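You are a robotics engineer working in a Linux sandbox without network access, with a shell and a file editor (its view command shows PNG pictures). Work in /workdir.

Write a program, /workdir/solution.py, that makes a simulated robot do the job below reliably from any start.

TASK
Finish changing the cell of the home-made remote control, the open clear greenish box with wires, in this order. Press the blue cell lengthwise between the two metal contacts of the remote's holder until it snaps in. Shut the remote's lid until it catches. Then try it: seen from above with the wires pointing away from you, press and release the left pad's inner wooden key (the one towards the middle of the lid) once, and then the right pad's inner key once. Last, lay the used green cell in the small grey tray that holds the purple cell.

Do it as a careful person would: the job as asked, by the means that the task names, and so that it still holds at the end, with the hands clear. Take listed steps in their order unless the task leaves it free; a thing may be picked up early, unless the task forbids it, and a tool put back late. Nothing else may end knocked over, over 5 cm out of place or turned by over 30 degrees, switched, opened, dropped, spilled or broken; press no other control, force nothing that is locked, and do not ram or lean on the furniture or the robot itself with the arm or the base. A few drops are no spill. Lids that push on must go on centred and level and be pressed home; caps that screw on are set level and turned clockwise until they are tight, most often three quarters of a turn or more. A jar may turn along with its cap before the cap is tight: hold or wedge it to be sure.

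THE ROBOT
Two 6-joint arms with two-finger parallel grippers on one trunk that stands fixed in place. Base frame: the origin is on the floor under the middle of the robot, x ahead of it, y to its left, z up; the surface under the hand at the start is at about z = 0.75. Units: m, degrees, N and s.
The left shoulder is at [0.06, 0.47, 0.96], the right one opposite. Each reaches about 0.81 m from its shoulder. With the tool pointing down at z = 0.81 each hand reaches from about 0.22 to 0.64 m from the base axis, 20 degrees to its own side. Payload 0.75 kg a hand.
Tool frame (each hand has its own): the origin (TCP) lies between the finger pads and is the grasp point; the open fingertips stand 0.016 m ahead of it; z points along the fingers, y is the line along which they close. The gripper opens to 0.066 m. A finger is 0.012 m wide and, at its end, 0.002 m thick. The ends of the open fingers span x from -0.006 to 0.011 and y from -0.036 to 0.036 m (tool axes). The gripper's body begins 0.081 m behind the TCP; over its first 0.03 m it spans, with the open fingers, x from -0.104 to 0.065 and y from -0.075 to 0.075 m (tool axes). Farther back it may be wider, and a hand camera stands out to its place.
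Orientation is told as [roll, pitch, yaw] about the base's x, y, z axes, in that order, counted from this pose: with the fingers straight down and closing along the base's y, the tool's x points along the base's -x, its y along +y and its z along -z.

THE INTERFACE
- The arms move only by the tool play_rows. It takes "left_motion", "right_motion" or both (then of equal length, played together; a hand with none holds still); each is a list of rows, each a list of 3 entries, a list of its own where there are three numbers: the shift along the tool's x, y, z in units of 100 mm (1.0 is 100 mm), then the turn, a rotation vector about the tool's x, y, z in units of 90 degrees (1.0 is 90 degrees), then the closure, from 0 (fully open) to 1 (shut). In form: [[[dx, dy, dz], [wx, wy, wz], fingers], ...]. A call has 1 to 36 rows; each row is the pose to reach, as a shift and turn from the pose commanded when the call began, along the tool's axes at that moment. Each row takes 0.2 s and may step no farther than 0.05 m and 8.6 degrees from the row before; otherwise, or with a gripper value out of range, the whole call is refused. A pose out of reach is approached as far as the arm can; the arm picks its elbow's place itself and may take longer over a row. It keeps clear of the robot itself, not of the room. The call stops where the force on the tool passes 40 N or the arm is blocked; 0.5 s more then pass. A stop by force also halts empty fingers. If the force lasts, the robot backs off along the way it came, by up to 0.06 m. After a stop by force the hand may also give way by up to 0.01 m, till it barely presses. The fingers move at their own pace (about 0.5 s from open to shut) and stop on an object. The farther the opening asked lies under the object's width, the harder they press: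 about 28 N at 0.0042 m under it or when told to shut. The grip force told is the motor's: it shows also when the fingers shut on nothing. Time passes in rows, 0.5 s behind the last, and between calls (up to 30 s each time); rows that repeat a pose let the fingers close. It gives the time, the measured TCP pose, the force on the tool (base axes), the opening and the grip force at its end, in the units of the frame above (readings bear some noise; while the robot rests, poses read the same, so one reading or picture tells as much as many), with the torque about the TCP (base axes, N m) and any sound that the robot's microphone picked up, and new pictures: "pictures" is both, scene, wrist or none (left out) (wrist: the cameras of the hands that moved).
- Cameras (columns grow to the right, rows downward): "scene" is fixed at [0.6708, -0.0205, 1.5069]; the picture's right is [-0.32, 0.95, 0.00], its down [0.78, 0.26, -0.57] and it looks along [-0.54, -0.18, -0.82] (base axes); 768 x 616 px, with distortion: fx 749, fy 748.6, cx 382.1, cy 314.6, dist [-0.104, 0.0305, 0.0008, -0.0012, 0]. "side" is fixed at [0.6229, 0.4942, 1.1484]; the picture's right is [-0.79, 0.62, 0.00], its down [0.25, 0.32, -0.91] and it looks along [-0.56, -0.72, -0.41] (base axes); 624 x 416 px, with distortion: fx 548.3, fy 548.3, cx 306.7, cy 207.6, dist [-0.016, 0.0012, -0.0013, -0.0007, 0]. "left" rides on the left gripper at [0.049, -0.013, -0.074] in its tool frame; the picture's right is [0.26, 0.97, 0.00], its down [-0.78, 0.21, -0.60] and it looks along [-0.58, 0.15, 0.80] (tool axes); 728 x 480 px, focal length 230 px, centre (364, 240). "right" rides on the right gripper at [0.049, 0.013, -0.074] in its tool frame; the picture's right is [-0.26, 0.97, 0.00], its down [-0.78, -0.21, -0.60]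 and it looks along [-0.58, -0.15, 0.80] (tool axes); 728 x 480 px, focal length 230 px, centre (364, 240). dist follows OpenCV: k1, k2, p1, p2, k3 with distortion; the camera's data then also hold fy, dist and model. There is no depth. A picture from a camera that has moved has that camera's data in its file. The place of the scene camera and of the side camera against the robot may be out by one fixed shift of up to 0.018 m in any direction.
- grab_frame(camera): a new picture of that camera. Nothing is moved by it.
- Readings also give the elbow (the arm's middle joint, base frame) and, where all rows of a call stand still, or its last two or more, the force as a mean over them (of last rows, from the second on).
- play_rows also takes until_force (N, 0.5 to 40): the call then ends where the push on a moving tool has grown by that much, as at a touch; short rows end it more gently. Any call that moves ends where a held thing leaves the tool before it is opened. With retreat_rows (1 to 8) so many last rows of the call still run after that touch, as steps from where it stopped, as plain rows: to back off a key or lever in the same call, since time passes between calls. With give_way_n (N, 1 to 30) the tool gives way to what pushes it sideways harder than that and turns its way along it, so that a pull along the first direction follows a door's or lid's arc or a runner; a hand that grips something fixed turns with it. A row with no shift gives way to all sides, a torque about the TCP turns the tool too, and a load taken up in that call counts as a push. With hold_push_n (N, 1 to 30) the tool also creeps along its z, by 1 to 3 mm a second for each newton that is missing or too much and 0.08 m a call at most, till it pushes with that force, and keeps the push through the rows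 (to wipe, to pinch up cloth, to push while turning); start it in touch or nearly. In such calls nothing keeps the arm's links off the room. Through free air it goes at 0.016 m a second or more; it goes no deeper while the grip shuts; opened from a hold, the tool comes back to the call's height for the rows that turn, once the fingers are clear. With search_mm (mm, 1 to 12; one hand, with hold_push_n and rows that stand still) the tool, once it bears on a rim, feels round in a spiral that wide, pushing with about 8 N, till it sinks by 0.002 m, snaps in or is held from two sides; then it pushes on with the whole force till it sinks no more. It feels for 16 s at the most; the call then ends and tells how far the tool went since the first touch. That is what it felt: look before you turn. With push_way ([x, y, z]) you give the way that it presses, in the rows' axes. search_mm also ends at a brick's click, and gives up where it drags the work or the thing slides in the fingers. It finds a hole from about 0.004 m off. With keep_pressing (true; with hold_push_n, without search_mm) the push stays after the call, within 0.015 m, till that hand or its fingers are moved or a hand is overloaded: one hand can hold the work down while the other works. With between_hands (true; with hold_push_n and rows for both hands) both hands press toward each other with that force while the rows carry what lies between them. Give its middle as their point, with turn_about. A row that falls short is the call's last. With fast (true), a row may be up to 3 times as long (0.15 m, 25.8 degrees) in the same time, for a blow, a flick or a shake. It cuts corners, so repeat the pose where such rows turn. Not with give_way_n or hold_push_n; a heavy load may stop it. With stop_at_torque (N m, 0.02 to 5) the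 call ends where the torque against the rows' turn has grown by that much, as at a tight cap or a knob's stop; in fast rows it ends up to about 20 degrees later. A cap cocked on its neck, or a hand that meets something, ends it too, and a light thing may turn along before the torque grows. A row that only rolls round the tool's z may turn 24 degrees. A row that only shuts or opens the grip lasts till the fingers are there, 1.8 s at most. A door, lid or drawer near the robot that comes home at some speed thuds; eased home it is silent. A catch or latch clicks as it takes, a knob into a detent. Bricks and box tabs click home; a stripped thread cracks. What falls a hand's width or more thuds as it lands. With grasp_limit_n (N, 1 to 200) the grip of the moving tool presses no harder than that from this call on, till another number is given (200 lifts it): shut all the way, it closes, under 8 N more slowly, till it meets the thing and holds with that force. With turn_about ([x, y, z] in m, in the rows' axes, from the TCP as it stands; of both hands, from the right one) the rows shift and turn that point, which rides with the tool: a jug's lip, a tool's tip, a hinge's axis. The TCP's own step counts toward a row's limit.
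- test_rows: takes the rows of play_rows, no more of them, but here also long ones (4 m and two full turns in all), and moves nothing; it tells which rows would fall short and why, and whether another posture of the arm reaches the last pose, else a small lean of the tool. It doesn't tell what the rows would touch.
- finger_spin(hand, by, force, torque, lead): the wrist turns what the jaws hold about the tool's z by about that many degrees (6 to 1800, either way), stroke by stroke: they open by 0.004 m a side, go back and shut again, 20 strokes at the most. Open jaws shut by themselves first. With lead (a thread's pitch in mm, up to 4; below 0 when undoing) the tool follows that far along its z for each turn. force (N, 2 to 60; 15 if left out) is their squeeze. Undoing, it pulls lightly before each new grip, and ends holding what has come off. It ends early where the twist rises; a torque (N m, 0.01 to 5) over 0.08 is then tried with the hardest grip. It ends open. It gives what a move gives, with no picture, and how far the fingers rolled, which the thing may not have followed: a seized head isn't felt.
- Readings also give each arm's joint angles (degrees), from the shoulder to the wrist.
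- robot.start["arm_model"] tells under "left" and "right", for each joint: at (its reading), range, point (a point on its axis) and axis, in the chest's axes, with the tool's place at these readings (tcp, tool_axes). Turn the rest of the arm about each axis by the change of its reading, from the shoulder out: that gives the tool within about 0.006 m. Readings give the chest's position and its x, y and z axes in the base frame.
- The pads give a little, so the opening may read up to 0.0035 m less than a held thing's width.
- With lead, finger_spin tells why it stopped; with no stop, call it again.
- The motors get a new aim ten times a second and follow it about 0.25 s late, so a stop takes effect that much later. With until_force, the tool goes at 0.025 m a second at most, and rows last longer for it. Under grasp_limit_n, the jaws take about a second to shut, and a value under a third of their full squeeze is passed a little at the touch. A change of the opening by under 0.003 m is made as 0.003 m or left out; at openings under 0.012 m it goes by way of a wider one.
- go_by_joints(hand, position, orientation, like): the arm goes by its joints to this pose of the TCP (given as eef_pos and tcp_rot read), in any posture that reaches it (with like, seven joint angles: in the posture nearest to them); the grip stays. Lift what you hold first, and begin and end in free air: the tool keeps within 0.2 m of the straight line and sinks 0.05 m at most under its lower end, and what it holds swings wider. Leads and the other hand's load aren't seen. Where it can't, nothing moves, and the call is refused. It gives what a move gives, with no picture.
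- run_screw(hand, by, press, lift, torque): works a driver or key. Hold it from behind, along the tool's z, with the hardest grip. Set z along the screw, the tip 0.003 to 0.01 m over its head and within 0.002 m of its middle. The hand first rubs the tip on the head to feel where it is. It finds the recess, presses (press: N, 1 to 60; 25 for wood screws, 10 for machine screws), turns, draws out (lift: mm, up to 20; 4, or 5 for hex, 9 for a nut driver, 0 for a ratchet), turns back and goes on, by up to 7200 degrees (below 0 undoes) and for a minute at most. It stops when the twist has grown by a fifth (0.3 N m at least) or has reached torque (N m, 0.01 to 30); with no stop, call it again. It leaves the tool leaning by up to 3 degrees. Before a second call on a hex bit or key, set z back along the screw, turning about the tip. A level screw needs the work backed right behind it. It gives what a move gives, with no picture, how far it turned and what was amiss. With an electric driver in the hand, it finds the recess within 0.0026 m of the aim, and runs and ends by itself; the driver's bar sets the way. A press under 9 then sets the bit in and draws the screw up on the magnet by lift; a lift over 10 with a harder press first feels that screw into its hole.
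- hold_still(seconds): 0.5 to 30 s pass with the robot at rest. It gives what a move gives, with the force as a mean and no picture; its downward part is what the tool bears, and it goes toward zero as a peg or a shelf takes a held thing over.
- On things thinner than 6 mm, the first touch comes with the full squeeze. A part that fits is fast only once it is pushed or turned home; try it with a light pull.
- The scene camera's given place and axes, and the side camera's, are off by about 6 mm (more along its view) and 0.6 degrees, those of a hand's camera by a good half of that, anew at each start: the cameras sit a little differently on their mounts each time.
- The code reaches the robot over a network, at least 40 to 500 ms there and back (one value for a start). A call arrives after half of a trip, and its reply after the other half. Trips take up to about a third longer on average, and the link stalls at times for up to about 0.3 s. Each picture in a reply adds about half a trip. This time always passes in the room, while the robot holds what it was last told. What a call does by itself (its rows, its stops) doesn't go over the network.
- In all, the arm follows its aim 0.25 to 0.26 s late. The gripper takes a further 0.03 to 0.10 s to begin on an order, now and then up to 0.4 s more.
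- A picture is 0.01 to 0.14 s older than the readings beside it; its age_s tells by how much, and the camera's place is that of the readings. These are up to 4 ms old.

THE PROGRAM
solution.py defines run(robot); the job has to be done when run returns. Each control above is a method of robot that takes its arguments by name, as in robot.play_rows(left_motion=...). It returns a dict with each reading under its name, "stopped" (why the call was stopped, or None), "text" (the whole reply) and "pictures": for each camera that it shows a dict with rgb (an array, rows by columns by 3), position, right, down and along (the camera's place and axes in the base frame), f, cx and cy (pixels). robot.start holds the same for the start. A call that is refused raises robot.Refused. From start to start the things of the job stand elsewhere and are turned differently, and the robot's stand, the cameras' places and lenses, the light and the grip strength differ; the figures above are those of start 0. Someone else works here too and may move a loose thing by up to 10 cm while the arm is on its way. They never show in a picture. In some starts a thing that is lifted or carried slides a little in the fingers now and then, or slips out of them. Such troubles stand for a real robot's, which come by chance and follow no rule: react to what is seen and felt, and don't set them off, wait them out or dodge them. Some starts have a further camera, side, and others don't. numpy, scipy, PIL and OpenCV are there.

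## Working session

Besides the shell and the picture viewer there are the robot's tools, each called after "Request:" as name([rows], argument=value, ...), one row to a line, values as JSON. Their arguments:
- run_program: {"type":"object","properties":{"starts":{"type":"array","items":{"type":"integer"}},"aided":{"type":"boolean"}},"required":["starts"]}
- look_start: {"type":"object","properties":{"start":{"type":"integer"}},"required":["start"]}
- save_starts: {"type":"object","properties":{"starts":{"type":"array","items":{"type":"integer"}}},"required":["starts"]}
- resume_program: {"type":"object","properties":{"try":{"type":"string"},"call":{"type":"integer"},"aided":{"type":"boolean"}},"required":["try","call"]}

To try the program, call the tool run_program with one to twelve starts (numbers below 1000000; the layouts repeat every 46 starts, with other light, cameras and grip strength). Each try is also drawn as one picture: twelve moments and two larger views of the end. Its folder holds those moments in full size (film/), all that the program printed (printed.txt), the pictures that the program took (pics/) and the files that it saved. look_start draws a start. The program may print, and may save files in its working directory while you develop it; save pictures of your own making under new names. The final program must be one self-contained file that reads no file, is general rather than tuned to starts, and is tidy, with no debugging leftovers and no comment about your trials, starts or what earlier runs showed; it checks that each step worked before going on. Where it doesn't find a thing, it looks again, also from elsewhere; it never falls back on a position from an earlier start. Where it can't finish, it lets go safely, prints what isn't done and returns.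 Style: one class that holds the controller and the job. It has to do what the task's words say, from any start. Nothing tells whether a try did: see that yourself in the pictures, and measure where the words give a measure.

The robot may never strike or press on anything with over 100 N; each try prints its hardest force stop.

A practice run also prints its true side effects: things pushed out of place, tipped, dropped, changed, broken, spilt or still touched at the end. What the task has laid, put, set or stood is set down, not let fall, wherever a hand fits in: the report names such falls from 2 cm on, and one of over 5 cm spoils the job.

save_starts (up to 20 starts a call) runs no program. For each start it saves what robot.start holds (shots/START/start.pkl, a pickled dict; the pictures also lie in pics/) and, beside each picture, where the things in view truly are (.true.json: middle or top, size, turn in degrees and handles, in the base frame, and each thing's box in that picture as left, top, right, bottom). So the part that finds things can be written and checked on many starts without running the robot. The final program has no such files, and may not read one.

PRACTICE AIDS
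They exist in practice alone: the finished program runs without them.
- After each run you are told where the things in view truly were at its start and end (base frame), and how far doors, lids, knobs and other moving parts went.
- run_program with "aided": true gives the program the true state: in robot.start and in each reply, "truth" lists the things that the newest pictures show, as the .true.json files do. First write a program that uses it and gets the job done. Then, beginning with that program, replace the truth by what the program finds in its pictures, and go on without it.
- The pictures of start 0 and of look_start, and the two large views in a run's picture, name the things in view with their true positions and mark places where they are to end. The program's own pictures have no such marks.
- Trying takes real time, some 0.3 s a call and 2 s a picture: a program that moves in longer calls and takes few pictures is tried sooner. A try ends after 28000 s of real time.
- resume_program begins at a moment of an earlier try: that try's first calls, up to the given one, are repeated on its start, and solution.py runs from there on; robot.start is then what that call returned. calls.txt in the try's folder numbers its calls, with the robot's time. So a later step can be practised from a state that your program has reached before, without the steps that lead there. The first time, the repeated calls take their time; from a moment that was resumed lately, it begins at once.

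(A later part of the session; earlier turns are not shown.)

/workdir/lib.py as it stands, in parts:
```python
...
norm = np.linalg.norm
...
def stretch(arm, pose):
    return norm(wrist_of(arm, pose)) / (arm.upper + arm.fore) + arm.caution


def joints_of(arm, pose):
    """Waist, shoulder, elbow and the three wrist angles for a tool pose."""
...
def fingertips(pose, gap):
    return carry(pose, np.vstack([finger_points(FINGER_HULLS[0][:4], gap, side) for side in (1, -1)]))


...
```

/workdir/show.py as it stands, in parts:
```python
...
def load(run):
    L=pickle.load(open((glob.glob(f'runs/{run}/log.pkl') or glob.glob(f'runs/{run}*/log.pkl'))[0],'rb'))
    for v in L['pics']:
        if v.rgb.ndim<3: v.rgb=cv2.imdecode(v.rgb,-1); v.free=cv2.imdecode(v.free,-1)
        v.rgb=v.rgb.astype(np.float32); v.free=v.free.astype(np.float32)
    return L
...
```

```bash
cd /workdir && cat dbg.py; cat x1.py; cat q3.py; grep -n "TAP" runs/079_start239/log.txt | head; ls runs/079_start239
```

```text
import pickle,sys,time,traceback,os
np.set_printoptions(precision=1,suppress=True,linewidth=200)
class Dbg(CellChange):
    def __init__(self,robot):
        self.pics=[]; self.calls=[]; self.truth={}; self.f=open('log.txt','w'); self.stack=[]; self.t=0; self.t0=time.time(); self.moving='blue'
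        super().__init__(robot); self.note(robot.start)
    @property
    def tag(self): return self.stack[-1] if self.stack else ''
    def say(self,*a): print(*a,file=self.f,flush=True)
    def note(self,reply):
        for t in reply.get('truth') or []:
            n=t['name']
            if n=='lithium cell':
                c=np.array(t['centre']); known={k:norm(c-self.truth[k]['centre']) for k in ('blue','green','purple') if k in self.truth}
                n=next((k for k,d in known.items() if d<0.003),None)
                if n is None and 'purple' not in self.truth and t['tilt']>5 and c[1]>0.03 and abs(t['yaw']+89)<3 and c[2]<0.765: n='purple'
                if n is None: n='blue' if ('blue' not in self.truth and t['yaw']==-90) else 'green' if 'green' not in self.truth else self.moving
            if 'centre' in t: self.truth[n]=t
    def read(self,reply):
        super().read(reply); self.t=reply['t']
        self.calls.append(dict(tag=self.tag,t=reply['t'],arms={a.name:(a.at,getattr(a,'aim',None),a.opening) for a in self.arms},r={k:v for k,v in reply.items() if k not in('pictures','truth','arm_model')}))
        extra=[k for k in reply if not k.startswith(('left_','right_','chest','arm_model')) and k not in('t','stopped','text','pictures','truth') and 'joints allow' not in k and 'stops so far' not in k]
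        if reply.get('stopped') or extra: self.say('  !!',reply['t'],reply.get('stopped'),{k:reply[k] for k in extra})
        return reply
    def grab(self,camera):
        reply=self.robot.grab_frame(camera=camera); self.note(reply); v=view_of(reply['pictures'][camera])
        if reply.get('heard'): self.say('  !! heard at grab',reply['heard'])
        v.cam=camera; v.tag=self.tag; v.truth=dict(self.truth); v.n=len(self.pics); v.found={}; v.lid=self.lid; v.loaded=self.loaded; v.known={k:p for k,p in self.places.items() if k not in self.missing}; v.t=self.t
        for a in self.arms:
            if a.name==camera: v.mount=a.mount; v.opening=a.opening; v.held=a.held and dict(vars(a.held))
        self.pics.append(v)
        if len(self.pics)>3: self.pack(len(self.pics)-4)
        return v
    def pack(self,n):
        v=self.pics[n]
        if v.rgb.ndim==3: self.pics[n]=SimpleNamespace(**{**vars(v),'rgb':cv2.imencode('.png',v.rgb.astype(np.uint8))[1],'free':cv2.imencode('.png',v.free.astype(np.uint8))[1]})
    def follow(self,arm,goals,*a,**k):
        super().follow(arm,goals,*a,**k); g=goals[-1]; e=(arm.at[:3,3]-g[:3,3])*1e3
        if norm(e)>3 or VERBOSE or self.tag in('insert',): self.say('     move',arm.name,self.t,len(goals),'err',e,'str %.3f'%stretch(arm,g),'lean %.0f'%np.degrees(np.arccos(-g[2,2])))
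    def true_of(self,name):
        t=self.truth.get({'remote':'remote control','tray':'cell tray'}.get(name,name))
        if t is None: return None
        return rigid(t['centre'] if name in HUES else [*t['centre'][:2],t['foot_top_z'][0]],[0,0,np.radians(t['yaw'])])
    def find(self,view,name):
        known=None if name in self.missing else self.places[name]; t0=time.time(); del SCORES[:]; ok=super().find(view,name); o=f'   {view.n} {view.cam} {name} {SCORES[:1]+SCORES[1:][-1:]} {time.time()-t0:.1f}s'
        if not ok: self.say(o,'NOT FOUND'); return ok
        P=view.found[name]=self.places[name]; T=self.true_of(name)
        if known is not None: o+=f' d{(P[:3,3]-known[:3,3])*1e3}'
        else: o+=f' at{P[:3,3]*1e3}'
        if T is not None and (known is None or norm(P[:3,3]-T[:3,3])>.025): o+=f' vs true{(P[:3,3]-T[:3,3])*1e3}'
        if hasattr(view,'tool'):
            o+=f' tip{carry(inv(P)@view.tool,TIP)*1e3}'
            h=next(a.held for a in self.arms if a.name==view.cam)
            if h and name not in HUES:
                C=inv(P)@view.tool@h.cell; o+=f' cell{C[:3,3]*1e3} {C[1:3,0]*57.3}'
                if T is not None and h.colour in self.truth: o+=f" true{carry(inv(T),self.truth[h.colour]['centre'])*1e3}"
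        if name=='remote' and T is not None and 'remote control lid' in self.truth: o+=f" lid {self.truth['remote control lid']['now']:.0f} rc {np.round(T[:2,3]*1e3).astype(int)} {self.truth['remote control']['yaw']:.0f}"
        self.say(o); return ok
    def check_grip(self,arm,view):
        self.moving=arm.held.colour; del SCORES[:]; super().check_grip(arm,view); c=view.inhand=arm.held.cell
        if VERBOSE or len(SCORES)>1 or self.tag=='pick': self.say('     held',view.n,SCORES,arm.opening,(c[:3,3]-TIP)*1e3,'%.1f'%(c[2,0]*57.3),'taken',(arm.held.taken[:3,3]-TIP)*1e3,'%.1f'%(arm.held.taken[2,0]*57.3))
    def cell_in(self,arm,colour,name):
        C=super().cell_in(arm,colour,name); T=self.true_of(name)
        self.say('   cell_in',C[:3,3]*1e3,C[:3,0]*57.3,*(('true',carry(inv(T),self.truth[colour]['centre'])*1e3,self.truth[colour]['tilt']) if T is not None and colour in self.truth else ())); return C
    def measure_cell(self,arm):
        C=super().measure_cell(arm); self.say('   measured',SCORES[-1],C[:3,3]*1e3,C[:3,0]*57.3); return C
    def push(self,arm,contact,force,shove=0):
        h=super().push(arm,contact,force,shove); self.say('   push',force,repr(h),shove,'lean %.0f'%np.degrees(np.arccos(-contact[2,2]))); return h
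    def rock(self,arm,poses,force):
        e=len(self.heard); n=len(self.calls); super().rock(arm,poses,force); c=[(c['r'].get('heard') or '').count('click') for c in self.calls[n:]]
        r=self.calls[n]; self.say('   TAP',c,'lean %.0f'%np.degrees(np.arccos(-poses[0][2,2])),'F%.0f'%norm(r['r'][arm.name+'_force']),'gap%.0f'%(arm.opening*1e3))
    def pick(self,colour,costs):
        i,k=np.unravel_index(costs.argmin(),costs.shape); g=GRIPS[k]; self.moving=colour
        c,r=easiest_roll(self.arms[i],self.places[colour],g,PICK_GAP,self.obstacles())
        self.say('   plan',HANDS[i],'total %.1f here %.1f'%(costs.min(),c),'side',np.sign(g[0,0]),'off %.0f pitch %.0f roll %.0f'%(carry(g,TIP)[0]*1e3,g[0,2]*57.3,r*57.3))
        return super().pick(colour,costs)
    def attempt(self,step):
        def logged():
            try: return step()
            except Exception as e:
                self.say('SETBACK',self.t,repr(e))
                if not isinstance(e,RuntimeError): self.say(traceback.format_exc())
                raise
        return super().attempt(logged)
    def save(self):
        for n in range(len(self.pics)): self.pack(n)
        pickle.dump(dict(pics=self.pics,calls=self.calls,arms=self.arms),open('log.pkl','wb'))
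VERBOSE=False
SCORES=[]
def _spy(f):
    def g(*a,**k):
        r=f(*a,**k); SCORES.append(round(float(r[1]),2)); return r
    return g
align,search,fit_cell=_spy(align),_spy(search),_spy(fit_cell)
def _wrap(name):
    inner=getattr(Dbg,name)
    def method(self,*a,**k):
        self.stack.append(name); self.say(' '*(len(self.stack)-1)+name,*[x if isinstance(x,(str,int,float)) else x.name for x in a if isinstance(x,(str,int,float,SimpleNamespace))],'t=%.0f/%.0f'%(self.t,time.time()-self.t0))
        try: return inner(self,*a,**k)
        finally: self.stack.pop()
    setattr(Dbg,name,method)
for _n in 'pull_lead uncover_cell calibrate survey inspect find_plus_end pick lower insert let_go leave_in_remote set_down press_cell raise_lid swing_lid press_lid try_key recover'.split(): _wrap(_n)
_gl=groove_lead
def groove_lead(view,cell):
    r=_gl(view,cell); J.say('     groove',view.n,'axis',cell[:2,0],'%.2f'%r); return r
def run(robot):
    global J
    J=Dbg(robot)
    try: main(J) if 'main' in globals() else J.run()
    finally: J.say('END',J.t,round(time.time()-J.t0),len(J.pics)); J.save()
_sc=Dbg.shift_cell
def shift_cell(self,arm,grip,slide,height,turn):
    c=_sc(self,arm,grip,slide,height,turn); T=self.true_of('remote'); tr=carry(inv(T),self.truth['blue']['centre'])*1e3 if T is not None and 'blue' in self.truth else np.zeros(3)
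    self.say('   HELD%+.1f'%(slide*1e3),'%.1f,%.1f,%.1f'%tuple((c[:3,3]-(0,SEAT[1],0))*1e3),'%.0fd'%(c[2,0]*57.3),'tip%.0f'%(1e3*fingertips(inv(self.places['remote'])@arm.at,arm.opening)[:,2].min()),'T%.1f,%.0f'%(tr[0],tr[2])); return c
Dbg.shift_cell=shift_cell
_lo=leads_over
def leads_over(*a):
    r=_lo(*a)
    if len(r): J.say('   LEADS',len(r),r.min(0)[:2]*1e3,r.max(0)[:2]*1e3)
    return r
_cf=Dbg.comes_free
def comes_free(self,arm):
    p=self.places['remote']; r=_cf(self,arm); self.say('   FREE',r,'%.1f'%(1e3*(carry(inv(p)@self.places['remote'],SEAT)[2]-SEAT[2]))); return r
Dbg.comes_free=comes_free
import pickle,sys,numpy as np
from lib import *
np.set_printoptions(precision=1,suppress=True,linewidth=200)
d=pickle.load(open(f'runs/{sys.argv[1]}/log.pkl','rb')); t0,t1=map(float,sys.argv[3:5]); h=sys.argv[2]
arm=[a for a in d['arms'] if a.name==h][0]
for c in d['calls']:
    if t0<=c['t']<=t1:
        at,aim,op=c['arms'][h]; r=c['r']
        print(c['tag'],c['t'],'str %.3f'%stretch(arm,at),'pos',at[:3,3]*1e3,'F',np.array(r[h+'_force']),'q',np.array(r[h+'_joint angles']),(r['stopped'] or '')[:18])
137:   TAP [2, 0] lean 27 F23 gap21
calls.txt
film
film.png
log.pkl
log.txt
pics
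printed.txt
solution.py
```

```bash
cd /workdir && cat src/50_plan.py
```

```text
# ---------------------------------------------------------------- room for the hand, and ways to hold a cell

def lattice(xs, ys, zs):
    return np.stack(np.meshgrid(xs, ys, zs), -1).reshape(-1, 3) / 1000


OPEN_GAP, PICK_GAP, LOOSE_GAP, PRESS_GAP, LEAST_CHANGE = 0.066, 0.023, 0.0159, 0.006, 0.0033
HOVER, CARRY_HEIGHT, GRIP_DEPTH = 0.105, 0.038, 0.0042
IN_SIGHT = mm(30, 0, 58)  # a point of the tool's frame that its camera sees well
GRIPPER = [ConvexHull(corners).equations for corners in (
    *(mm(*hull) for hull in FINGER_HULLS), box_corners(-104, 65, -15, 64, -140, -81), box_corners(25, 75, -15, 27, -95, -55))]
BODY = np.vstack([box_corners(-104, 65, -75, 75, -111, -81), box_corners(25, 75, -37, 37, -95, -55)])
CARRIED = ConvexHull(box_corners(-30, 40, -15, 1, 4, 20)).equations
PLATFORM = lattice([200], np.arange(-400, 401, 12), [800, 830])
BOX_POINTS = np.vstack([lattice(np.linspace(-49, 48, 14), [-3, 9, 21, 33], [15]), lattice([-49, 48], [-37, -29, -21, -12], [14])])
LID_POINTS = np.vstack([lattice(np.linspace(-49, 48, 14), np.linspace(-30, 33, 9), [14, 20]),
                        *(lattice(key[:2], key[2:], [26]) for key in KEYS)])
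GRIPS = [rigid((offset, 0, 0), (0, pitch, 0)) @ tip_at((0, 0, -GRIP_DEPTH), (side, 0, 0))
         for side in (1, -1) for offset in mm(0, -10, 10) for pitch in np.radians(range(-28, 29, 4))]
ROLLS = np.radians(range(-30, 31, 5))


def clearance(pose, gap, obstacles, hulls=GRIPPER):
    """About the least distance between the hand and the points."""
    points = (obstacles - pose[:3, 3]) @ pose[:3, :3]
    points[:, 1] = np.abs(points[:, 1]) - gap / 2
    return min((points @ hull[:, :3].T + hull[:, 3]).max(1).min() for hull in hulls)


def overreach(arm, pose):
    return (max(0, stretch(arm, pose) - 0.95) / 0.014) ** 2


def strain(arm, pose):
    """Nothing for a pose well within the arm's range, and about one where it nears the end of its length or roll."""
    return overreach(arm, pose) + (max(0, abs(joints_of(arm, pose)[5]) - 2.5) / 0.15) ** 2


def holding(place, grip, roll):
    """The tool's pose for a grip on a cell at place, with the hand rolled about the cell."""
    return place @ rigid(turn=(roll, 0, 0)) @ grip


def easiest_roll(arm, place, grip, gap, obstacles):
    """How awkward a grip on a cell at place is at its best, and the roll for that."""
    best = (np.inf, 0.0)
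    for roll in sorted(ROLLS, key=abs):
        pose = holding(place, grip, roll)
        cost = (roll / 0.3) ** 2 + (grip[0, 2] / 0.4) ** 2 + (carry(grip, TIP)[0] / 0.012) ** 2
        cost += strain(arm, pose) if cost < best[0] else 0
        cost += (max(0, 0.009 - clearance(pose, gap, obstacles)) / 0.005) ** 2 if cost < best[0] else 0
        best = min(best, (cost, roll))
    return best


def fingertips(pose, gap):
    return carry(pose, np.vstack([finger_points(FINGER_HULLS[0][:4], gap, side) for side in (1, -1)]))


def lowest_tip(pose, gap):
    """The lowest corner of the fingertips, or the middle of several that are about as low."""
    corners = fingertips(pose, gap)
    weights = np.exp((corners[:, 2].min() - corners[:, 2]) / 0.001)
    return weights @ corners / weights.sum()


def braced(key, brace, side, height, lean):
    """The tool's pose in the remote with one finger on the lid at key + brace and the other that high over the lid at key.

    The hand leans about the line through both fingertips.
    """
    line = unit((0, 0, height) - brace)
    pose = rigid(turn=lean * line) @ frame((0, 0, 0), line[2] * line - (0, 0, 1), np.cross(brace, (0, 0, side)))
    return rigid(key + 1.04 * brace - lowest_tip(pose, norm(brace))) @ pose


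def rocking(arm, place, key, brace, side):
    """Braced poses that lower the free finger onto the key. The hand leans away from the shoulder as far as its reach
    needs, and more at first, so that the shoulder never has to rise."""
    outward = np.sign(np.cross(place[:3, :3] @ brace, arm.shoulder - place[:3, 3])[2])
    poses, lean, shoulder = [], 0.21, np.inf
    for height in np.linspace(0.0015, 0.0085, 7):
        for lean in np.arange(lean, 0.85, 0.004):
            pose = braced(key, brace, side, height, outward * lean)
            if stretch(arm, place @ pose) < PRESS_STRETCH and joints_of(arm, place @ pose)[1] < shoulder - 0.001:
                break
        poses, shoulder = [pose] + poses, joints_of(arm, place @ pose)[1]
    return poses


def easiest_rocking(arm, place, key):
    """The fingers' gap and the poses in the remote that press a key with little lean and well clear of the other keys."""
    tops = [lattice(np.linspace(*top[:2], 6), np.linspace(*top[2:], 6), [26]) for top in KEYS]
    others = np.vstack(sorted(tops, key=lambda top: norm(top.mean(0) - key))[1:])

    def cost(option):
        gap, poses = option
        first, last = place @ poses[0], place @ poses[-1]
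        near = max(0, 0.006 - min(clearance(pose, gap, others) for pose in poses[:5]))
        low = max(0, TABLE + 0.04 - carry(first, BODY)[:, 2].min())
        turn = abs(joints_of(arm, first)[5] - joints_of(arm, arm.at)[5])
        awkward = (norm(first[:2, 2]) / 0.4) ** 2 + strain(arm, first) + strain(arm, last) + 0.05 * turn
        return awkward + (near / 0.003) ** 2 + (low / 0.015) ** 2

    braces = np.array(BRACES) * (-np.sign(key[0]), 1, 1)
    return min(((norm(brace), rocking(arm, place, key, brace, side)) for brace in braces for side in (1, -1)), key=cost)


def over_rails(hand, gap):
    """How far a hand (remote's frame) may still sink before its fingers meet the holder's rails."""
    return fingertips(hand, gap)[:, 2].min() - TIP_FLOOR


def detours(start, end, centre):
    """Ways from start to end, all as complex numbers, that keep at a distance from centre."""
    start, end = start - centre, end - centre
    turn = np.angle(end / start)
    for sweep in (turn, turn - np.sign(turn) * 2 * np.pi):
        for radius in (0.1, 0.13):
            first, last = (np.arccos(min(1, radius / abs(point))) for point in (start, end))
            angles = np.arange(max(first, 0.45), abs(sweep) - last, 0.45)
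            arc = np.minimum(radius, abs(start) * (1 + 0.6 * angles)) * np.exp(1j * (np.angle(start) + np.sign(sweep) * angles))
            yield centre + np.r_[start, arc, end]


def route(arm, goal, gap, obstacles, lid):
    """Goals that lead to goal clear of the obstacles: straight, round the point lid or, last of all, over it."""
    straight = way_between(arm, arm.at, goal, 0.003)
    ways = [[]] + [[rigid((0, 0, lift)) @ straight[int(share * len(straight))] for share in (0.1, 0.9)] for lift in (0.04, 0.09)]
    for spots in detours(*(complex(*point[:2]) for point in (arm.at[:3, 3], goal[:3, 3], lid))):
        lengths = np.cumsum(np.abs(np.diff(spots)))
        poses = [straight[int(length / (lengths[-1] + 1e-6) * len(straight))] for length in lengths[:-1]]
        ways.append([rigid((spot.real - pose[0, 3], spot.imag - pose[1, 3], 0)) @ pose for spot, pose in zip(spots[1:], poses)])

    def cost(goals):
        poses = np.array(way_through(arm, arm.at, goals, 0.012))
        room = np.array([clearance(pose, gap, obstacles, GRIPPER + [CARRIED] * bool(arm.held)) for pose in poses])
        climb = poses[:, 2, 3].max() - max(arm.at[2, 3], goal[2, 3])
        tight = (np.maximum(0, 0.022 - room) / 0.01) ** 2 + (np.maximum(0, 0.004 - room) / 0.002) ** 2
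        lean = norm(poses[:, :2, 2], axis=1).max()
        return tight.sum() + 0.06 * len(poses) + (lean / 0.35) ** 4 + climb * (400 if arm.held else 40)

    return min(([leaned(arm, pose) for pose in way] + [goal] for way in ways), key=cost)
```

```bash
cd /workdir && cat > taps.py <<'E'
import pickle,sys,glob,numpy as np
from lib import *
np.set_printoptions(precision=1,suppress=True,linewidth=200)
rows=[]
for run in sys.argv[1:]:
  for f in sorted(glob.glob(f'runs/{run}_start*/log.pkl')):
    d=pickle.load(open(f,'rb')); C=d['calls']
    for i,c in enumerate(C):
        if c['tag']=='try_key' and 'click' in (c['r'].get('heard') or ''):
            h=[a.name for a in d['arms'] if norm(c['arms'][a.name][0][:3,3]-C[i-1]['arms'][a.name][0][:3,3])>1e-4]
            if not h: print(f,'?'); continue
            h=h[0]; arm=[a for a in d['arms'] if a.name==h][0]
            low=lambda k: fingertips(C[k]['arms'][h][0],C[k]['arms'][h][2])[:,2].min()*1e3
            j=lambda k: np.degrees(joints_of(arm,C[k]['arms'][h][0])-joints_of(arm,C[k]['arms'][h][1]))
            print(f.split('/')[1],h[0],c['r']['heard'].count('click'),'str %.3f'%stretch(arm,c['arms'][h][0]),'rise %.1f then %.1f'%(low(i+1)-low(i),low(i+2)-low(i)),'lag %.1f %.1f %.1f'%(j(i-1)[1],j(i)[1],j(i+1)[1]),'dt %.2f'%(C[i+1]['t']-c['t']))
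E
python taps.py 076 077 078 079 | awk '{print}' | sort -k7 -n | head -30; python taps.py 079 | grep 239
```

```text
079_start239 l 2 str 0.968 rise 3.5 then 15.5 lag 0.9 -0.6 4.4 dt 1.00
079_start239 l 2 str 0.961 rise 1.0 then -10.1 lag 4.4 3.5 3.5 dt 2.80Traceback (most recent call last):
  File "/workdir/taps.py", line 15, in <module>
    print(f.split('/')[1],h[0],c['r']['heard'].count('click'),'str %.3f'%stretch(arm,c['arms'][h][0]),'rise %.1f then %.1f'%(low(i+1)-low(i),low(i+2)-low(i)),'lag %.1f %.1f %.1f'%(j(i-1)[1],j(i)[1],j(i+1)[1]),'dt %.2f'%(C[i+1]['t']-c['t']))
                                                                         ~~~~~~~^^^^^^^^^^^^^^^^^^^^^
  File "/workdir/lib.py", line 672, in stretch
    return norm(wrist_of(arm, pose)) / (arm.upper + arm.fore) + arm.caution
                                                                ^^^^^^^^^^^
AttributeError: 'types.SimpleNamespace' object has no attribute 'caution'
```

```bash
cd /workdir && sed -i "s/arm=\[a for a in d\['arms'\] if a.name==h\]\[0\]$/arm=[a for a in d['arms'] if a.name==h][0]; arm.caution=0/" taps.py && python taps.py 074 075 076 077 078 079 > /tmp/taps.txt; wc -l /tmp/taps.txt; sort -k7 -n /tmp/taps.txt | head -24; sort -k7 -n /tmp/taps.txt | tail -4; awk '{print int($7/3)*3}' /tmp/taps.txt | sort -n | uniq -c
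```

```text
143 /tmp/taps.txt
074_start149 l 2 str 0.567 rise 0.0 then 0.0 lag 1.0 1.0 0.9 dt 1.00
077_start175 l 2 str 0.566 rise 0.0 then 0.0 lag 1.3 1.2 1.1 dt 1.00
077_start175 l 2 str 0.566 rise 0.0 then 0.1 lag 1.1 1.1 1.0 dt 1.00
078_start195 l 2 str 0.564 rise 0.0 then 0.0 lag 1.0 0.9 0.9 dt 1.10
078_start195 l 2 str 0.564 rise 0.0 then 0.1 lag 0.8 0.8 0.8 dt 1.10
079_start307 l 2 str 0.569 rise 0.0 then 0.1 lag 1.1 1.0 1.0 dt 1.20
079_start344 l 2 str 0.568 rise 0.0 then 0.0 lag 0.4 0.4 0.4 dt 1.00
074_start149 l 2 str 0.567 rise 0.1 then 0.1 lag 0.8 0.8 0.8 dt 1.00
079_start239 l 2 str 0.961 rise 1.0 then -10.1 lag 4.4 3.5 3.5 dt 2.80
079_start239 l 2 str 0.968 rise 3.5 then 15.5 lag 0.9 -0.6 4.4 dt 1.00
079_start252 l 2 str 0.901 rise 6.3 then 50.7 lag 2.1 0.1 4.8 dt 1.00
079_start252 l 2 str 0.838 rise 7.6 then 16.7 lag 1.7 0.1 4.3 dt 1.00
075_start153 l 2 str 0.932 rise 10.4 then 19.5 lag 0.5 -1.1 3.3 dt 1.10
078_start194 r 2 str 0.623 rise 11.2 then 83.5 lag 0.3 -0.8 2.9 dt 1.10
076_start200 l 2 str 0.963 rise 12.3 then 33.2 lag 0.3 -0.5 4.4 dt 1.10
075_start153 l 2 str 0.957 rise 13.0 then 71.7 lag 0.3 -0.8 2.8 dt 1.10
078_start198 r 2 str 0.789 rise 13.1 then 28.8 lag 0.2 -0.8 3.2 dt 1.20
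075_start151 r 2 str 0.774 rise 13.2 then 77.8 lag 0.2 -0.9 2.9 dt 1.40
078_start188 r 2 str 0.678 rise 14.1 then 78.7 lag 0.1 -1.0 2.4 dt 1.30
076_start164 r 2 str 0.831 rise 14.3 then 79.6 lag 0.3 -1.2 3.4 dt 1.00
074_start142 r 2 str 0.624 rise 14.7 then 29.3 lag 0.0 -1.2 2.4 dt 1.00
074_start148 r 2 str 0.740 rise 14.7 then 27.5 lag 0.3 -1.3 3.0 dt 1.00
078_start196 r 2 str 0.665 rise 14.8 then 77.3 lag -0.0 -0.7 2.5 dt 1.20
079_start307 l 2 str 0.962 rise 14.8 then 80.1 lag 0.4 -0.6 3.8 dt 1.30
074_start145 l 2 str 0.940 rise 28.4 then 79.4 lag 0.0 -1.2 2.3 dt 1.40
077_start185 l 2 str 0.959 rise 28.8 then 83.1 lag 0.4 -1.4 2.5 dt 0.90
075_start154 l 2 str 0.964 rise 30.1 then 31.8 lag -0.1 -1.3 2.4 dt 1.20
074_start139 l 2 str 0.956 rise 58.0 then 200.4 lag -0.8 2.5 3.1 dt 2.30
      9 0
      1 3
      2 6
      2 9
     10 12
     30 15
     42 18
     30 21
     12 24
      3 27
      1 30
      1 57
```

```bash
cd /workdir && cat > lags.py <<'E'
import pickle,sys,glob,numpy as np
from lib import *
np.set_printoptions(precision=1,suppress=True,linewidth=200)
for run in sys.argv[1:]:
  for f in sorted(glob.glob(f'runs/{run}_start*/log.pkl')):
    d=pickle.load(open(f,'rb')); C=d['calls']; o=f.split('/')[1]
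    for arm in d['arms']:
        arm.caution=0; h=arm.name; up=[];dn=[]
        for a,b in zip(C,C[1:]):
            if a['arms'][h][1] is None or b['r']['stopped']: continue
            qa,qb=joints_of(arm,a['arms'][h][0]),joints_of(arm,b['arms'][h][0]); l=qb-joints_of(arm,b['arms'][h][1]); l=np.degrees(l[1]+0.5*(l[2]-0.008))
            if abs(qb[1]-qa[1])>0.006 and b['tag'] in('pick','lower','inspect','try_key','press_cell','press_lid','pull_lead'): (dn if qb[1]>qa[1] else up).append(l)
        if len(up)>3 and len(dn)>3: o+=f'  {h[0]} dn {np.percentile(dn,[25,50,75])} up {np.percentile(up,[25,50,75])} learnt {np.degrees(arm.lag[:,1])}'
    print(o)
E
python lags.py 078 079
```

```text
078_start173  l dn [-0.   0.1  0.2] up [2.6 2.6 2.8] learnt [-0.   2.4]  r dn [0.3 0.5 0.6] up [2.6 2.7 2.8] learnt [0.4 2.4]
078_start187  l dn [0.3 0.5 0.6] up [2.6 2.8 2.8] learnt [0.1 2.1]
078_start188  r dn [0.2 0.2 0.3] up [1.8 2.1 2.2] learnt [0.1 1.9]
078_start189  l dn [0.4 0.5 0.5] up [1.9 2.4 2.6] learnt [0.2 2.3]  r dn [0.3 0.4 0.4] up [2.6 2.6 2.8] learnt [0.2 2.3]
078_start192  l dn [0.4 0.5 0.5] up [2.7 2.8 2.9] learnt [0.3 2.3]  r dn [0.2 0.3 0.4] up [1.7 2.2 2.4] learnt [0.1 1.9]
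078_start194  l dn [0.5 0.6 0.6] up [1.8 2.3 2.5] learnt [0.3 2. ]  r dn [0.1 0.2 0.3] up [2.  2.2 2.5] learnt [0.1 1.9]
078_start195  l dn [0.3 0.4 0.5] up [1.3 2.3 2.8] learnt [0.1 2.1]  r dn [0.4 0.5 0.5] up [2.6 2.8 2.9] learnt [0.3 2.3]
078_start196  l dn [0.3 0.3 0.5] up [0.5 2.7 3. ] learnt [0.2 2.3]  r dn [0.2 0.3 0.4] up [1.9 2.2 2.3] learnt [0.2 1.9]
078_start197  l dn [0.3 0.5 0.6] up [2.2 2.3 2.5] learnt [0.2 2.2]  r dn [0.3 0.4 0.5] up [2.  2.3 2.4] learnt [0.2 2. ]
078_start198  r dn [0.3 0.5 0.6] up [2.2 2.6 2.7] learnt [0.5 2.4]
078_start199  l dn [0.4 0.5 0.6] up [2.4 2.7 2.8] learnt [0.3 2.3]  r dn [0.6 0.7 0.7] up [1.1 2.  2.9] learnt [0.5 2.7]
078_start201  l dn [0.1 0.3 0.4] up [2.2 2.6 2.8] learnt [0.1 2.2]  r dn [0.4 0.6 0.6] up [2.3 2.8 2.9] learnt [0.5 2.6]
079_start147  l dn [-0.6  0.3  0.5] up [-0.1  2.2  2.5] learnt [0.2 2.2]  r dn [0.4 0.5 0.6] up [2.3 2.8 2.9] learnt [0.3 2.4]
079_start160  l dn [0.4 0.5 0.5] up [2.2 2.2 2.6] learnt [0.2 2.2]  r dn [0.4 0.5 0.6] up [1.1 2.8 2.9] learnt [0.4 2.6]
079_start239  l dn [0.7 0.7 0.8] up [2.2 2.7 2.9] learnt [0.5 2.3]  r dn [0.4 0.5 0.6] up [1.5 2.6 2.8] learnt [0.3 2.4]
079_start252  l dn [0.6 1.8 2.1] up [2.  3.4 4.3] learnt [1.  2.9]  r dn [0.6 0.9 1.1] up [1.2 3.  3.2] learnt [0.9 2.8]
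079_start285  l dn [0.3 0.5 0.6] up [2.  2.6 2.8] learnt [0.2 2.3]  r dn [0.5 0.6 0.6] up [1.7 2.5 2.9] learnt [0.6 2.2]
079_start298  l dn [0.3 0.3 0.4] up [2.3 2.4 2.5] learnt [0.2 2.2]  r dn [0.4 0.5 0.5] up [2.7 2.8 3. ] learnt [0.3 2.7]
079_start307  l dn [0.3 0.5 0.5] up [2.1 2.4 2.6] learnt [0.2 2. ]  r dn [0.4 1.1 2. ] up [2.9 3.4 4.4] learnt [1.  3.1]
079_start331  l dn [0.2 0.4 0.5] up [0.5 2.4 2.5] learnt [0.3 2.3]  r dn [0.5 0.6 0.6] up [2.5 2.8 2.9] learnt [0.3 2.3]
079_start344  l dn [-0.1 -0.   0. ] up [1.8 1.9 2.2] learnt [-0.2  1.9]  r dn [0.5 0.6 0.6] up [1.  2.7 2.9] learnt [0.3 2.6]
079_start353  r dn [0.3 0.3 0.5] up [2.4 2.7 2.8] learnt [0.2 2.4]
079_start399  r dn [0.3 0.4 0.5] up [2.6 2.8 2.9] learnt [0.1 2. ]
079_start445  l dn [0.2 0.2 0.3] up [2.  2.  2.1] learnt [-0.  2.]  r dn [0.2 0.3 0.4] up [2.  2.3 2.7] learnt [0.2 2.2]
```

```bash
cd /workdir && grep -n "try_key" runs/079_start252/log.txt; sed -n '/^try_key left/,/^inspect tray/p' runs/079_start252/log.txt | cut -c1-170 | head -40
```

```text
134:try_key left t=217/240
149:try_key right t=238/279
try_key left t=217/240
     move right 218.6 4 err [ 1.2 -0.4 -5.5] str 0.953 lean 30
     move right 222.0 13 err [0.9 1.2 5.1] str 0.566 lean 0
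     move left 226.1 15 err [ -4.5   1.6 -15.6] str 0.850 lean 8
   58 left remote [0.72] 0.1s d[-2.8  3.7 -3. ] tip[-13.4   8.6  42.5] lid -0 rc [389  47] 39
     move left 227.6 2 err [-2.3  0.3 -9.2] str 0.853 lean 6
   59 left remote [0.75] 0.1s d[ 3.2 -0.7  2.5] tip[-11.2   8.2  23.4] lid -0 rc [390  48] 37
     move left 230.0 5 err [ 0.1  3.3 -9.5] str 0.788 lean 14
   60 left remote [0.73] 0.1s d[3.6 2.4 0.2] tip[-10.6  10.7  24.4] lid -0 rc [392  50] 35
     move left 232.5 5 err [ 1.6  2.5 -6.5] str 0.758 lean 20
   61 left remote [0.68] 0.1s d[3.  3.2 0.5] tip[-10.6  12.5  25.8] lid -0 rc [394  52] 32
     move left 234.1 2 err [ 0.1  2.6 -6.3] str 0.774 lean 20
   62 left remote [0.7] 0.2s d[2.7 2.1 1.2] tip[-10.   12.4  25.7] lid -0 rc [397  56] 28
  !! 237.5 None {'heard': 'click, click'}
   TAP [2, 0] lean 22 F24 gap24
try_key right t=238/279
     move left 240.0 2 err [ -1.4   3.4 -14.4] str 0.839 lean 7
     move left 244.2 15 err [ 0.8  2.1 -7.8] str 0.764 lean 20
   63 left remote [0.78] 0.3s d[ 1.8 -5.1  1.1] tip[19.2 28.6 38.7] lid -0 rc [399  53] 24
     move left 245.8 2 err [ -0.9   1.5 -10.8] str 0.763 lean 20
     move left 247.5 3 err [-3.   1.2 -9.3] str 0.843 lean 9
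   64 left remote [0.78] 0.1s d[-4.1  0.3 -2.4] tip[11.1 11.  48.7] lid -0 rc [399  53] 24
     move left 249.0 2 err [-1.1  3.1 -8.4] str 0.845 lean 5
   65 left remote [0.75] 0.1s d[ 1.4  0.4 -0.1] tip[ 8.7 13.  25.6] lid -0 rc [399  53] 25
     move left 251.2 4 err [-1.8  3.2 -8.9] str 0.834 lean 7
   66 left remote [0.76] 0.2s d[ 0.6 -1.4  0.1] tip[ 9.3 13.9 25.4] lid -0 rc [399  52] 28
     move left 253.4 4 err [-0.9  2.2 -7.9] str 0.821 lean 10
   67 left remote [0.76] 0.3s d[ 1.3 -2.6  0. ] tip[11.3 15.1 25.5] lid -0 rc [400  49] 31
     move left 255.6 4 err [-1.5  1.4 -8. ] str 0.825 lean 9
   68 left remote [0.76] 0.1s d[-0.  -2.1 -0.7] tip[11.6 14.9 25.5] lid -0 rc [400  47] 33
  !! 259.1 None {'heard': 'click, click'}
   TAP [2, 0] lean 9 F20 gap24
inspect tray t=260/317
```

```bash
cd /workdir && cat > lags2.py <<'E'
import pickle,sys,glob,numpy as np
from lib import *
np.set_printoptions(precision=1,suppress=True,linewidth=200)
d=pickle.load(open(f'runs/{sys.argv[1]}/log.pkl','rb')); C=d['calls']; h=sys.argv[2]
arm=[a for a in d['arms'] if a.name==h][0]; arm.caution=0; o=[]; tag=None
for a,b in zip(C,C[1:]):
    if a['arms'][h][1] is None: continue
    qa,qb=joints_of(arm,a['arms'][h][0]),joints_of(arm,b['arms'][h][0]); l=qb-joints_of(arm,b['arms'][h][1]); l=np.degrees(l[1]+0.5*(l[2]-0.008))
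    if abs(qb[1]-qa[1])>0.003 or b['r']['stopped']:
        if b['tag']!=tag: tag=b['tag']; o.append(f'\n{tag} {b["t"]:.0f}:')
        o.append(('v' if qb[1]>qa[1] else '^')+'%.1f'%l+('!' if b['r']['stopped'] else '')+('g' if b['r'][h+'_grip_force']>5 else ''))
print(' '.join(o))
E
python lags2.py 079_start252 left; python lags2.py 079_start307 right;  python lags2.py 079_start239 left
```

```text
calibrate 4: ^1.4 
 9: ^-0.5 
pull_lead 60: v0.6 v0.5 v0.5 v0.5 v0.5 v0.4 v0.6 v0.6g ^3.0g ^4.2g ^4.8 
inspect 86: ^2.6 
try_key 226: v2.1 v1.8 ^2.1 ^1.9 v1.8 v-0.1 ^4.2 ^4.7 ^1.7 ^4.1 v2.1 v2.1 ^2.1 ^2.0 v2.0 v-0.3 ^4.4 
survey 262: ^4.8 ^2.4 
inspect 273: v2.1 
survey 282: ^2.6 
inspect 286: v2.1 
pick 293: ^3.8 ^3.8 v1.8 v1.9 v1.1 v1.6 v1.8 ^1.7 ^4.4g 
lower 313: v2.1g v2.1g v1.4g 
set_down 328: ^4.6g ^3.9g ^3.9g v1.6g v0.4g 
let_go 339: ^4.3 
recover 341: ^4.3 
survey 348: ^2.9 
inspect 354: v2.1 ^4.2 
pick 365: v1.9 v1.9 v1.5 v1.6 v1.5 ^4.5g 
lower 379: ^4.3g v2.1g ^2.0g ^1.4g ^1.3g 
let_go 393: ^3.9 
recover 400: ^4.3 
 405: ^2.5

calibrate 16: ^1.5 
 23: ^-0.5 
inspect 30: v0.4 
survey 37: ^1.2 
inspect 42: v0.3 
pick 44: v-0.0 v0.1 v0.3 v0.3 v0.3 ^2.6g 
lower 63: v0.3g v0.4g v0.5g v0.5g v0.6g v0.5g v0.5g v0.5g v0.5g 
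insert 86: v0.4g v0.5g v0.2g 
leave_in_remote 95: ^3.0 ^2.9 
 98: ^2.9 ^3.0 ^2.8g 
recover 105: ^3.2g 
inspect 111: v0.5 v0.5 
pull_lead 117: ^2.7 v0.5 v0.3 v0.5 
recover 133: ^3.1 
survey 138: ^1.1 
inspect 145: v0.5 v0.4 
find_plus_end 155: v0.5 
inspect 168: ^0.5 
pick 172: v0.5 ^3.0g ^3.2g ^2.9 v0.5 v-0.0 v0.1 v0.1 v0.2g ^2.9g ^3.0g 
set_down 205: ^2.7g ^2.6g ^2.4g ^2.3g ^2.3g v-0.2g v-1.1g 
let_go 224: v-0.1 ^2.3 ^2.8 
recover 230: ^2.7 
inspect 232: v0.6 
pull_lead 237: v0.5 v0.3 v0.5 v0.2 v0.1 v-0.2 v-0.3g ^2.9g ^4.0g ^4.4 
inspect 273: v2.1 ^4.8 ^3.8 
pick 282: v1.9 v2.0 v1.9 v1.0 ^4.4g 
lower 302: v2.0g v2.0g v2.1g v2.1g v2.1g v1.7g ^4.5g v2.2g v1.6g ^4.6g v2.1g v1.6g 
set_down 335: ^4.7g ^4.5g ^4.2g ^4.1g ^1.7g v1.6g v1.6g v0.3g 
let_go 361: ^4.2 
recover 364: ^4.3 
inspect 369: ^2.8 ^2.6 v1.8 
pick 385: v1.6 v1.8 v1.8 v1.2 v1.3 ^4.3g 
lower 402: v2.0g v2.0g v2.1g v2.2g v2.2g v1.6g ^4.6g v2.2g v1.6g 
set_down 431: ^4.7g ^4.5g ^4.4g ^4.0g ^1.7g v1.4g v1.5g v0.3g 
let_go 456: ^4.3 
recover 459: ^4.3 
inspect 464: ^3.0 ^2.7 v1.9 
 484: v2.0 
pick 489: ^3.7 v1.9 v2.0 v1.4 v1.6 v1.6 ^4.3g 
set_down 512: v2.0g v2.0g v2.0g v2.1g v2.0g v1.3g 
let_go 534: ^4.7 
pick 537: ^4.6 ^3.2 
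inspect 651: v2.3 ^4.6 ^2.6 
pick 663: ^3.0 
try_key 839: v2.1 v1.7 v2.3 v-1.1 v5.5 
survey 854: ^4.7 ^3.0

calibrate 4: ^1.4 
 10: ^-0.5 
inspect 63: v0.7 
survey 67: ^0.8 
inspect 184: v0.8 
raise_lid 188: ^1.1 ^1.0! 
try_key 249: v0.8 v0.7 v-1.2 ^3.1 ^2.9 v0.9 
survey 264: ^2.9 ^1.7 
inspect 275: v0.6 
survey 282: ^1.8 
pick 296: v0.7 v0.8 
recover 300: ^2.9 
inspect 301: ^3.1 ^2.7 v0.7 
pick 311: ^2.1 
inspect 359: v0.8 v0.7 
pick 367: ^2.2 ^1.9
```

```bash
cd /workdir && python lags2.py 054_start101 left | head -30; python lags2.py 054_start101 right | head -30;  python q3.py 079_start252 left 68 100; python q3.py 079_start239 left 245 262
```

```text
calibrate 4: ^1.4 
 11: ^-0.4 
inspect 29: v0.7 
pull_lead 35: ^1.1 
inspect 75: v0.7 
pull_lead 80: ^0.9 ^0.7 
inspect 127: v0.7 
survey 132: ^1.2 
raise_lid 288: v0.7 v0.6 v0.7 v0.7 v1.1 ^1.1! v0.3 ^2.8 ^2.8 
swing_lid 311: v0.7g v0.7g ^2.9g v0.7g 
press_lid 327: ^2.7g v0.6g v0.6g v0.6g v0.6g ^2.9g 
 345: ^2.7g 
try_key 347: ^2.7g ^0.9 
inspect 423: v0.3 
pull_lead 431: ^2.3 v0.5 v0.5 ^-0.7 v-0.6 v-0.9 ^-1.2 v-1.4 v-1.7 v-1.9 v-2.2 v-2.4 v-2.7 v-1.3g ^-1.2g ^2.5 
inspect 477: v0.5 
survey 480: ^2.7 ^0.9 
pick 499: v0.6 v0.7 
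recover 505: ^3.1 
inspect 506: ^2.6 ^2.4 ^2.2 
pick 517: ^1.4

calibrate 15: ^1.4 
 23: ^-0.5 
pull_lead 40: v0.7 v0.6 v0.6 v0.5 v0.5 v0.6 v0.6 v0.6 v0.7g ^2.9g ^2.3g ^2.6 
inspect 70: ^0.9 
pull_lead 84: v0.6 v0.5 v0.6 v0.4 v0.7 v0.6 v0.6 v0.6 v0.6 v0.6 v0.6g ^2.9g ^2.4g ^2.6 
inspect 122: ^1.0 v0.1 
pick 139: v0.2 v0.3 v0.3 v0.2 ^2.3g 
lower 153: v0.4g v0.4g v0.5g v0.5g v0.7g v0.6g v0.7g v0.6g v0.6g 
insert 178: v0.6g v0.6g v0.5g 
leave_in_remote 188: ^2.8 ^2.8 
press_cell 197: v0.6 v0.6 v0.6 ^2.8 
inspect 208: ^2.7 v0.5 v0.6 
pull_lead 218: v0.6 v0.6 v0.6 v0.6 v0.6 v0.6 v0.6 v0.6g ^2.8g ^0.1g ^2.8 
inspect 246: v0.6 
pull_lead 249: v0.5 v0.5 v0.6 v0.5 v0.6 v0.6 ^3.1g ^2.4g ^2.7 
inspect 278: v0.4 
raise_lid 284: ^0.8 ^0.7! 
try_key 356: v0.9 v1.0 
recover 364: ^3.1 
survey 365: ^3.1 ^1.3 
inspect 375: v1.1 
try_key 380: v0.9 v0.9 v-0.6 ^3.1 ^3.1 ^3.0 v0.9 v-0.7 ^3.6 
survey 408: ^3.1 ^1.4 ^1.4 
inspect 488: v0.6 
pick 493: ^1.7 v0.7 v0.7 v0.6 v0.6 ^3.2g 
lower 536: v0.8g v0.8g ^0.8g 
let_go 547: ^2.8 ^2.8 
recover 554: ^2.7 
 558: ^1.7
pull_lead 69.0 str 0.984 pos [423.3  34.3 798.4] F [-12.   13.1   2.5] q [45.8 65.6  0.  31.8 12.5 91.4 46.1] 
pull_lead 70.8 str 0.984 pos [424.1  38.3 802.1] F [ 28.7 -28.3  -5.2] q [45.5 65.2  0.  31.9 12.5 92.2 46.1] 
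pull_lead 78.2 str 0.843 pos [378.  117.1 791.1] F [ 16.3 -16.5  -7. ] q [42.9 44.   0.  76.2 12.8 71.2 38.7] 
pull_lead 79.8 str 0.843 pos [378.1 117.3 791.4] F [ 11.8 -12.2  -7.2] q [42.9 44.   0.  76.3 12.8 71.1 38.7] 
pull_lead 82.1 str 0.882 pos [398.7 123.1 852.5] F [-1.2  0.  -9.2] q [41.1 42.   0.  67.4 11.4 83.9 39.9] 
inspect 83.5 str 0.892 pos [403.3 124.4 864.9] F [-9.6  6.9 -5.7] q [40.8 42.   0.  64.9 10.9 86.8 40.4] 
inspect 86.0 str 0.565 pos [ 299.   419.7 1000.8] F [12.8 -3.9  3.2] q [ 12.8 -20.6   0.  122.4  -1.1  78.   12.5] 
inspect 90.1 str 0.564 pos [ 298.4  420.1 1000.5] F [ 8.2 -2.2 -1.2] q [ 12.7 -20.7   0.  122.5  -1.1  78.1  12.5] 
survey 95.6 str 0.564 pos [ 298.   420.3 1000.6] F [ 7.4 -2.1 -2.8] q [ 12.7 -20.8   0.  122.6  -1.1  78.2  12.5] 
try_key 249.0 str 0.896 pos [492.6  12.9 818.9] F [-16.4  16.2   2. ] q [43.7 48.9  0.  64.  13.9 41.8 32.7] 
try_key 250.6 str 0.901 pos [492.3   9.4 801.8] F [-11.4  11.8   4.3] q [44.3 51.2  0.  62.7 12.1 41.1 34.2] 
try_key 254.4 str 0.968 pos [492.1   3.8 793.9] F [-12.5  15.   11.5] q [49.2 61.8  0.  40.4 -7.2 63.4 46.6] 
try_key 255.4 str 0.970 pos [491.4   4.7 797.2] F [-5.1  4.8 -6.7] q [49.2 61.8  0.  39.5 -7.3 65.  46.6] 
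try_key 257.3 str 0.961 pos [484.    9.2 809.1] F [  9.8 -11.4  -6.1] q [49.5 58.7  0.  43.4 -7.5 64.9 46.8] 
try_key 260.1 str 0.930 pos [477.5  20.8 812.6] F [ 17.7 -22.8  -5.1] q [ 52.6  53.6   0.   54.5 -20.2  58.9   2. ] 
try_key 261.7 str 0.935 pos [479.8  17.7 801.5] F [-15.3  19.6   3.5] q [ 52.6  55.6   0.   52.7 -20.3  58.7   1.9] 
```

```bash
cd /workdir && python - <<'E'
import pickle,numpy as np
from lib import *
np.set_printoptions(precision=1,suppress=True,linewidth=200)
d=pickle.load(open('runs/079_start239/log.pkl','rb')); C=d['calls']; arm=d['arms'][0]; arm.caution=0
for c in C:
    if 250<c['t']<258:
        at,aim,op=c['arms']['left']; print(c['t'],np.degrees(joints_of(arm,at)),np.degrees(joints_of(arm,aim)),'%.3f %.3f'%(stretch(arm,at),stretch(arm,aim)), c['r']['left_joint angles'],[k for k in c['r'] if not k.startswith(('left','right','chest'))])
        if 255<c['t']<256: print(c['r']['text'][:900])
d=pickle.load(open('runs/079_start252/log.pkl','rb')); C=d['calls']; arm=d['arms'][0]; arm.caution=0
for c in C:
    if 66<c['t']<84:
        at,aim,op=c['arms']['left']; print(c['t'],np.degrees(joints_of(arm,at)-joints_of(arm,aim)),'%.3f %.3f'%(stretch(arm,at),stretch(arm,aim)), op,c['r']['left_grip_force'],c['r']['left_force'],[k for k in c['r'] if not k.startswith(('left','right','chest'))])
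E
```

```text
250.6 [-44.4 -27.5  51.4 -12.   41.1 -34.3] [-44.4 -28.5  51.4 -11.2  40.4 -34.9] 0.901 0.901 [44.3, 51.2, 0.0, 62.7, 12.1, 41.1, 34.2] ['stopped', 'text', 't']
254.4 [-49.2 -17.   29.3   7.3  63.5 -46.7] [-49.  -16.4  30.    7.9  63.8 -46.9] 0.968 0.966 [49.2, 61.8, 0.0, 40.4, -7.2, 63.4, 46.6] ['stopped', 'text', 't', 'heard']
255.4 [-49.3 -16.9  28.2   7.3  65.1 -46.6] [-49.  -21.2  30.    7.9  63.8 -46.9] 0.970 0.966 [49.2, 61.8, 0.0, 39.5, -7.3, 65.0, 46.6] ['stopped', 'text', 't']
t: 255.4
left_eef_pos: [0.4914, 0.0047, 0.7972]
left_tcp_rot: [-4.9, -14.5, -4.3]
left_force: [-5.1, 4.8, -6.7]
left_torque: [-0.42, -0.2, 0.03]
left_opening: 0.0207
left_grip_force: 0.1
left_joint angles: [49.2, 61.8, 0.0, 39.5, -7.3, 65.0, 46.6]
left_elbow: [0.251, 0.2478, 1.0492]
right_eef_pos: [0.2982, -0.4212, 1.0063]
right_tcp_rot: [0.2, -1.7, 0.1]
right_force: [7.0, 1.7, 0.6]
right_torque: [0.12, -0.17, 0.03]
right_opening: 0.066
right_grip_force: 0.1
right_joint angles: [11.7, -22.1, 0.0, 122.6, -0.2, 77.9, 11.6]
right_elbow: [0.003, -0.4821, 1.2601]
left joints allow a turn about the tool's z of: [220.0, -120.0]
chest position: [-0.0, 0.0001, 0.96]
chest axes: [[1.0, 0.0, 0.0], [0.0, 1.0, 0.0], [0.0, 0.0, 1.0]]
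257.3 [-49.6 -20.1  32.3   7.5  64.8 -46.8] [-49.6 -23.7  32.7   8.   64.6 -47.3] 0.961 0.960 [49.5, 58.7, 0.0, 43.4, -7.5, 64.9, 46.8] ['stopped', 'text', 't', 'heard']
66.7 [-0.2  0.2  1.   0.4 -0.5  0.1] 0.983 0.984 0.026 0.1 [-15.6, 14.7, 2.0] ['stopped', 'text', 't']
67.7 [ 0.2  0.6  0.4  0.3 -0.2 -0. ] 0.984 0.984 0.008 0.1 [11.9, -11.3, 4.2] ['stopped', 'text', 't']
69.0 [ 0.1  0.8  0.1  0.  -0.  -0.1] 0.984 0.984 0.0023 26.9 [-12.0, 13.1, 2.5] ['stopped', 'text', 't']
70.8 [-0.1  3.   0.3  0.  -0.1 -0. ] 0.984 0.984 0.0011 26.8 [28.7, -28.3, -5.2] ['stopped', 'text', 't']
78.2 [-0.2  4.4  0.   0.2  0.  -0.3] 0.843 0.844 0.0009 27.1 [16.3, -16.5, -7.0] ['stopped', 'text', 't']
79.8 [-0.1  4.3  0.1  0.1 -0.  -0.2] 0.843 0.844 0.0199 0.1 [11.8, -12.2, -7.2] ['stopped', 'text', 't']
82.1 [-0.2  4.6  0.9 -0.  -0.3  0.1] 0.882 0.886 0.0199 0.5 [-1.2, 0.0, -9.2] ['stopped', 'text', 't']
83.5 [-0.2  3.3  1.   0.1 -0.4 -0.1] 0.892 0.896 0.0199 0.1 [-9.6, 6.9, -5.7] ['stopped', 'text', 't']
```

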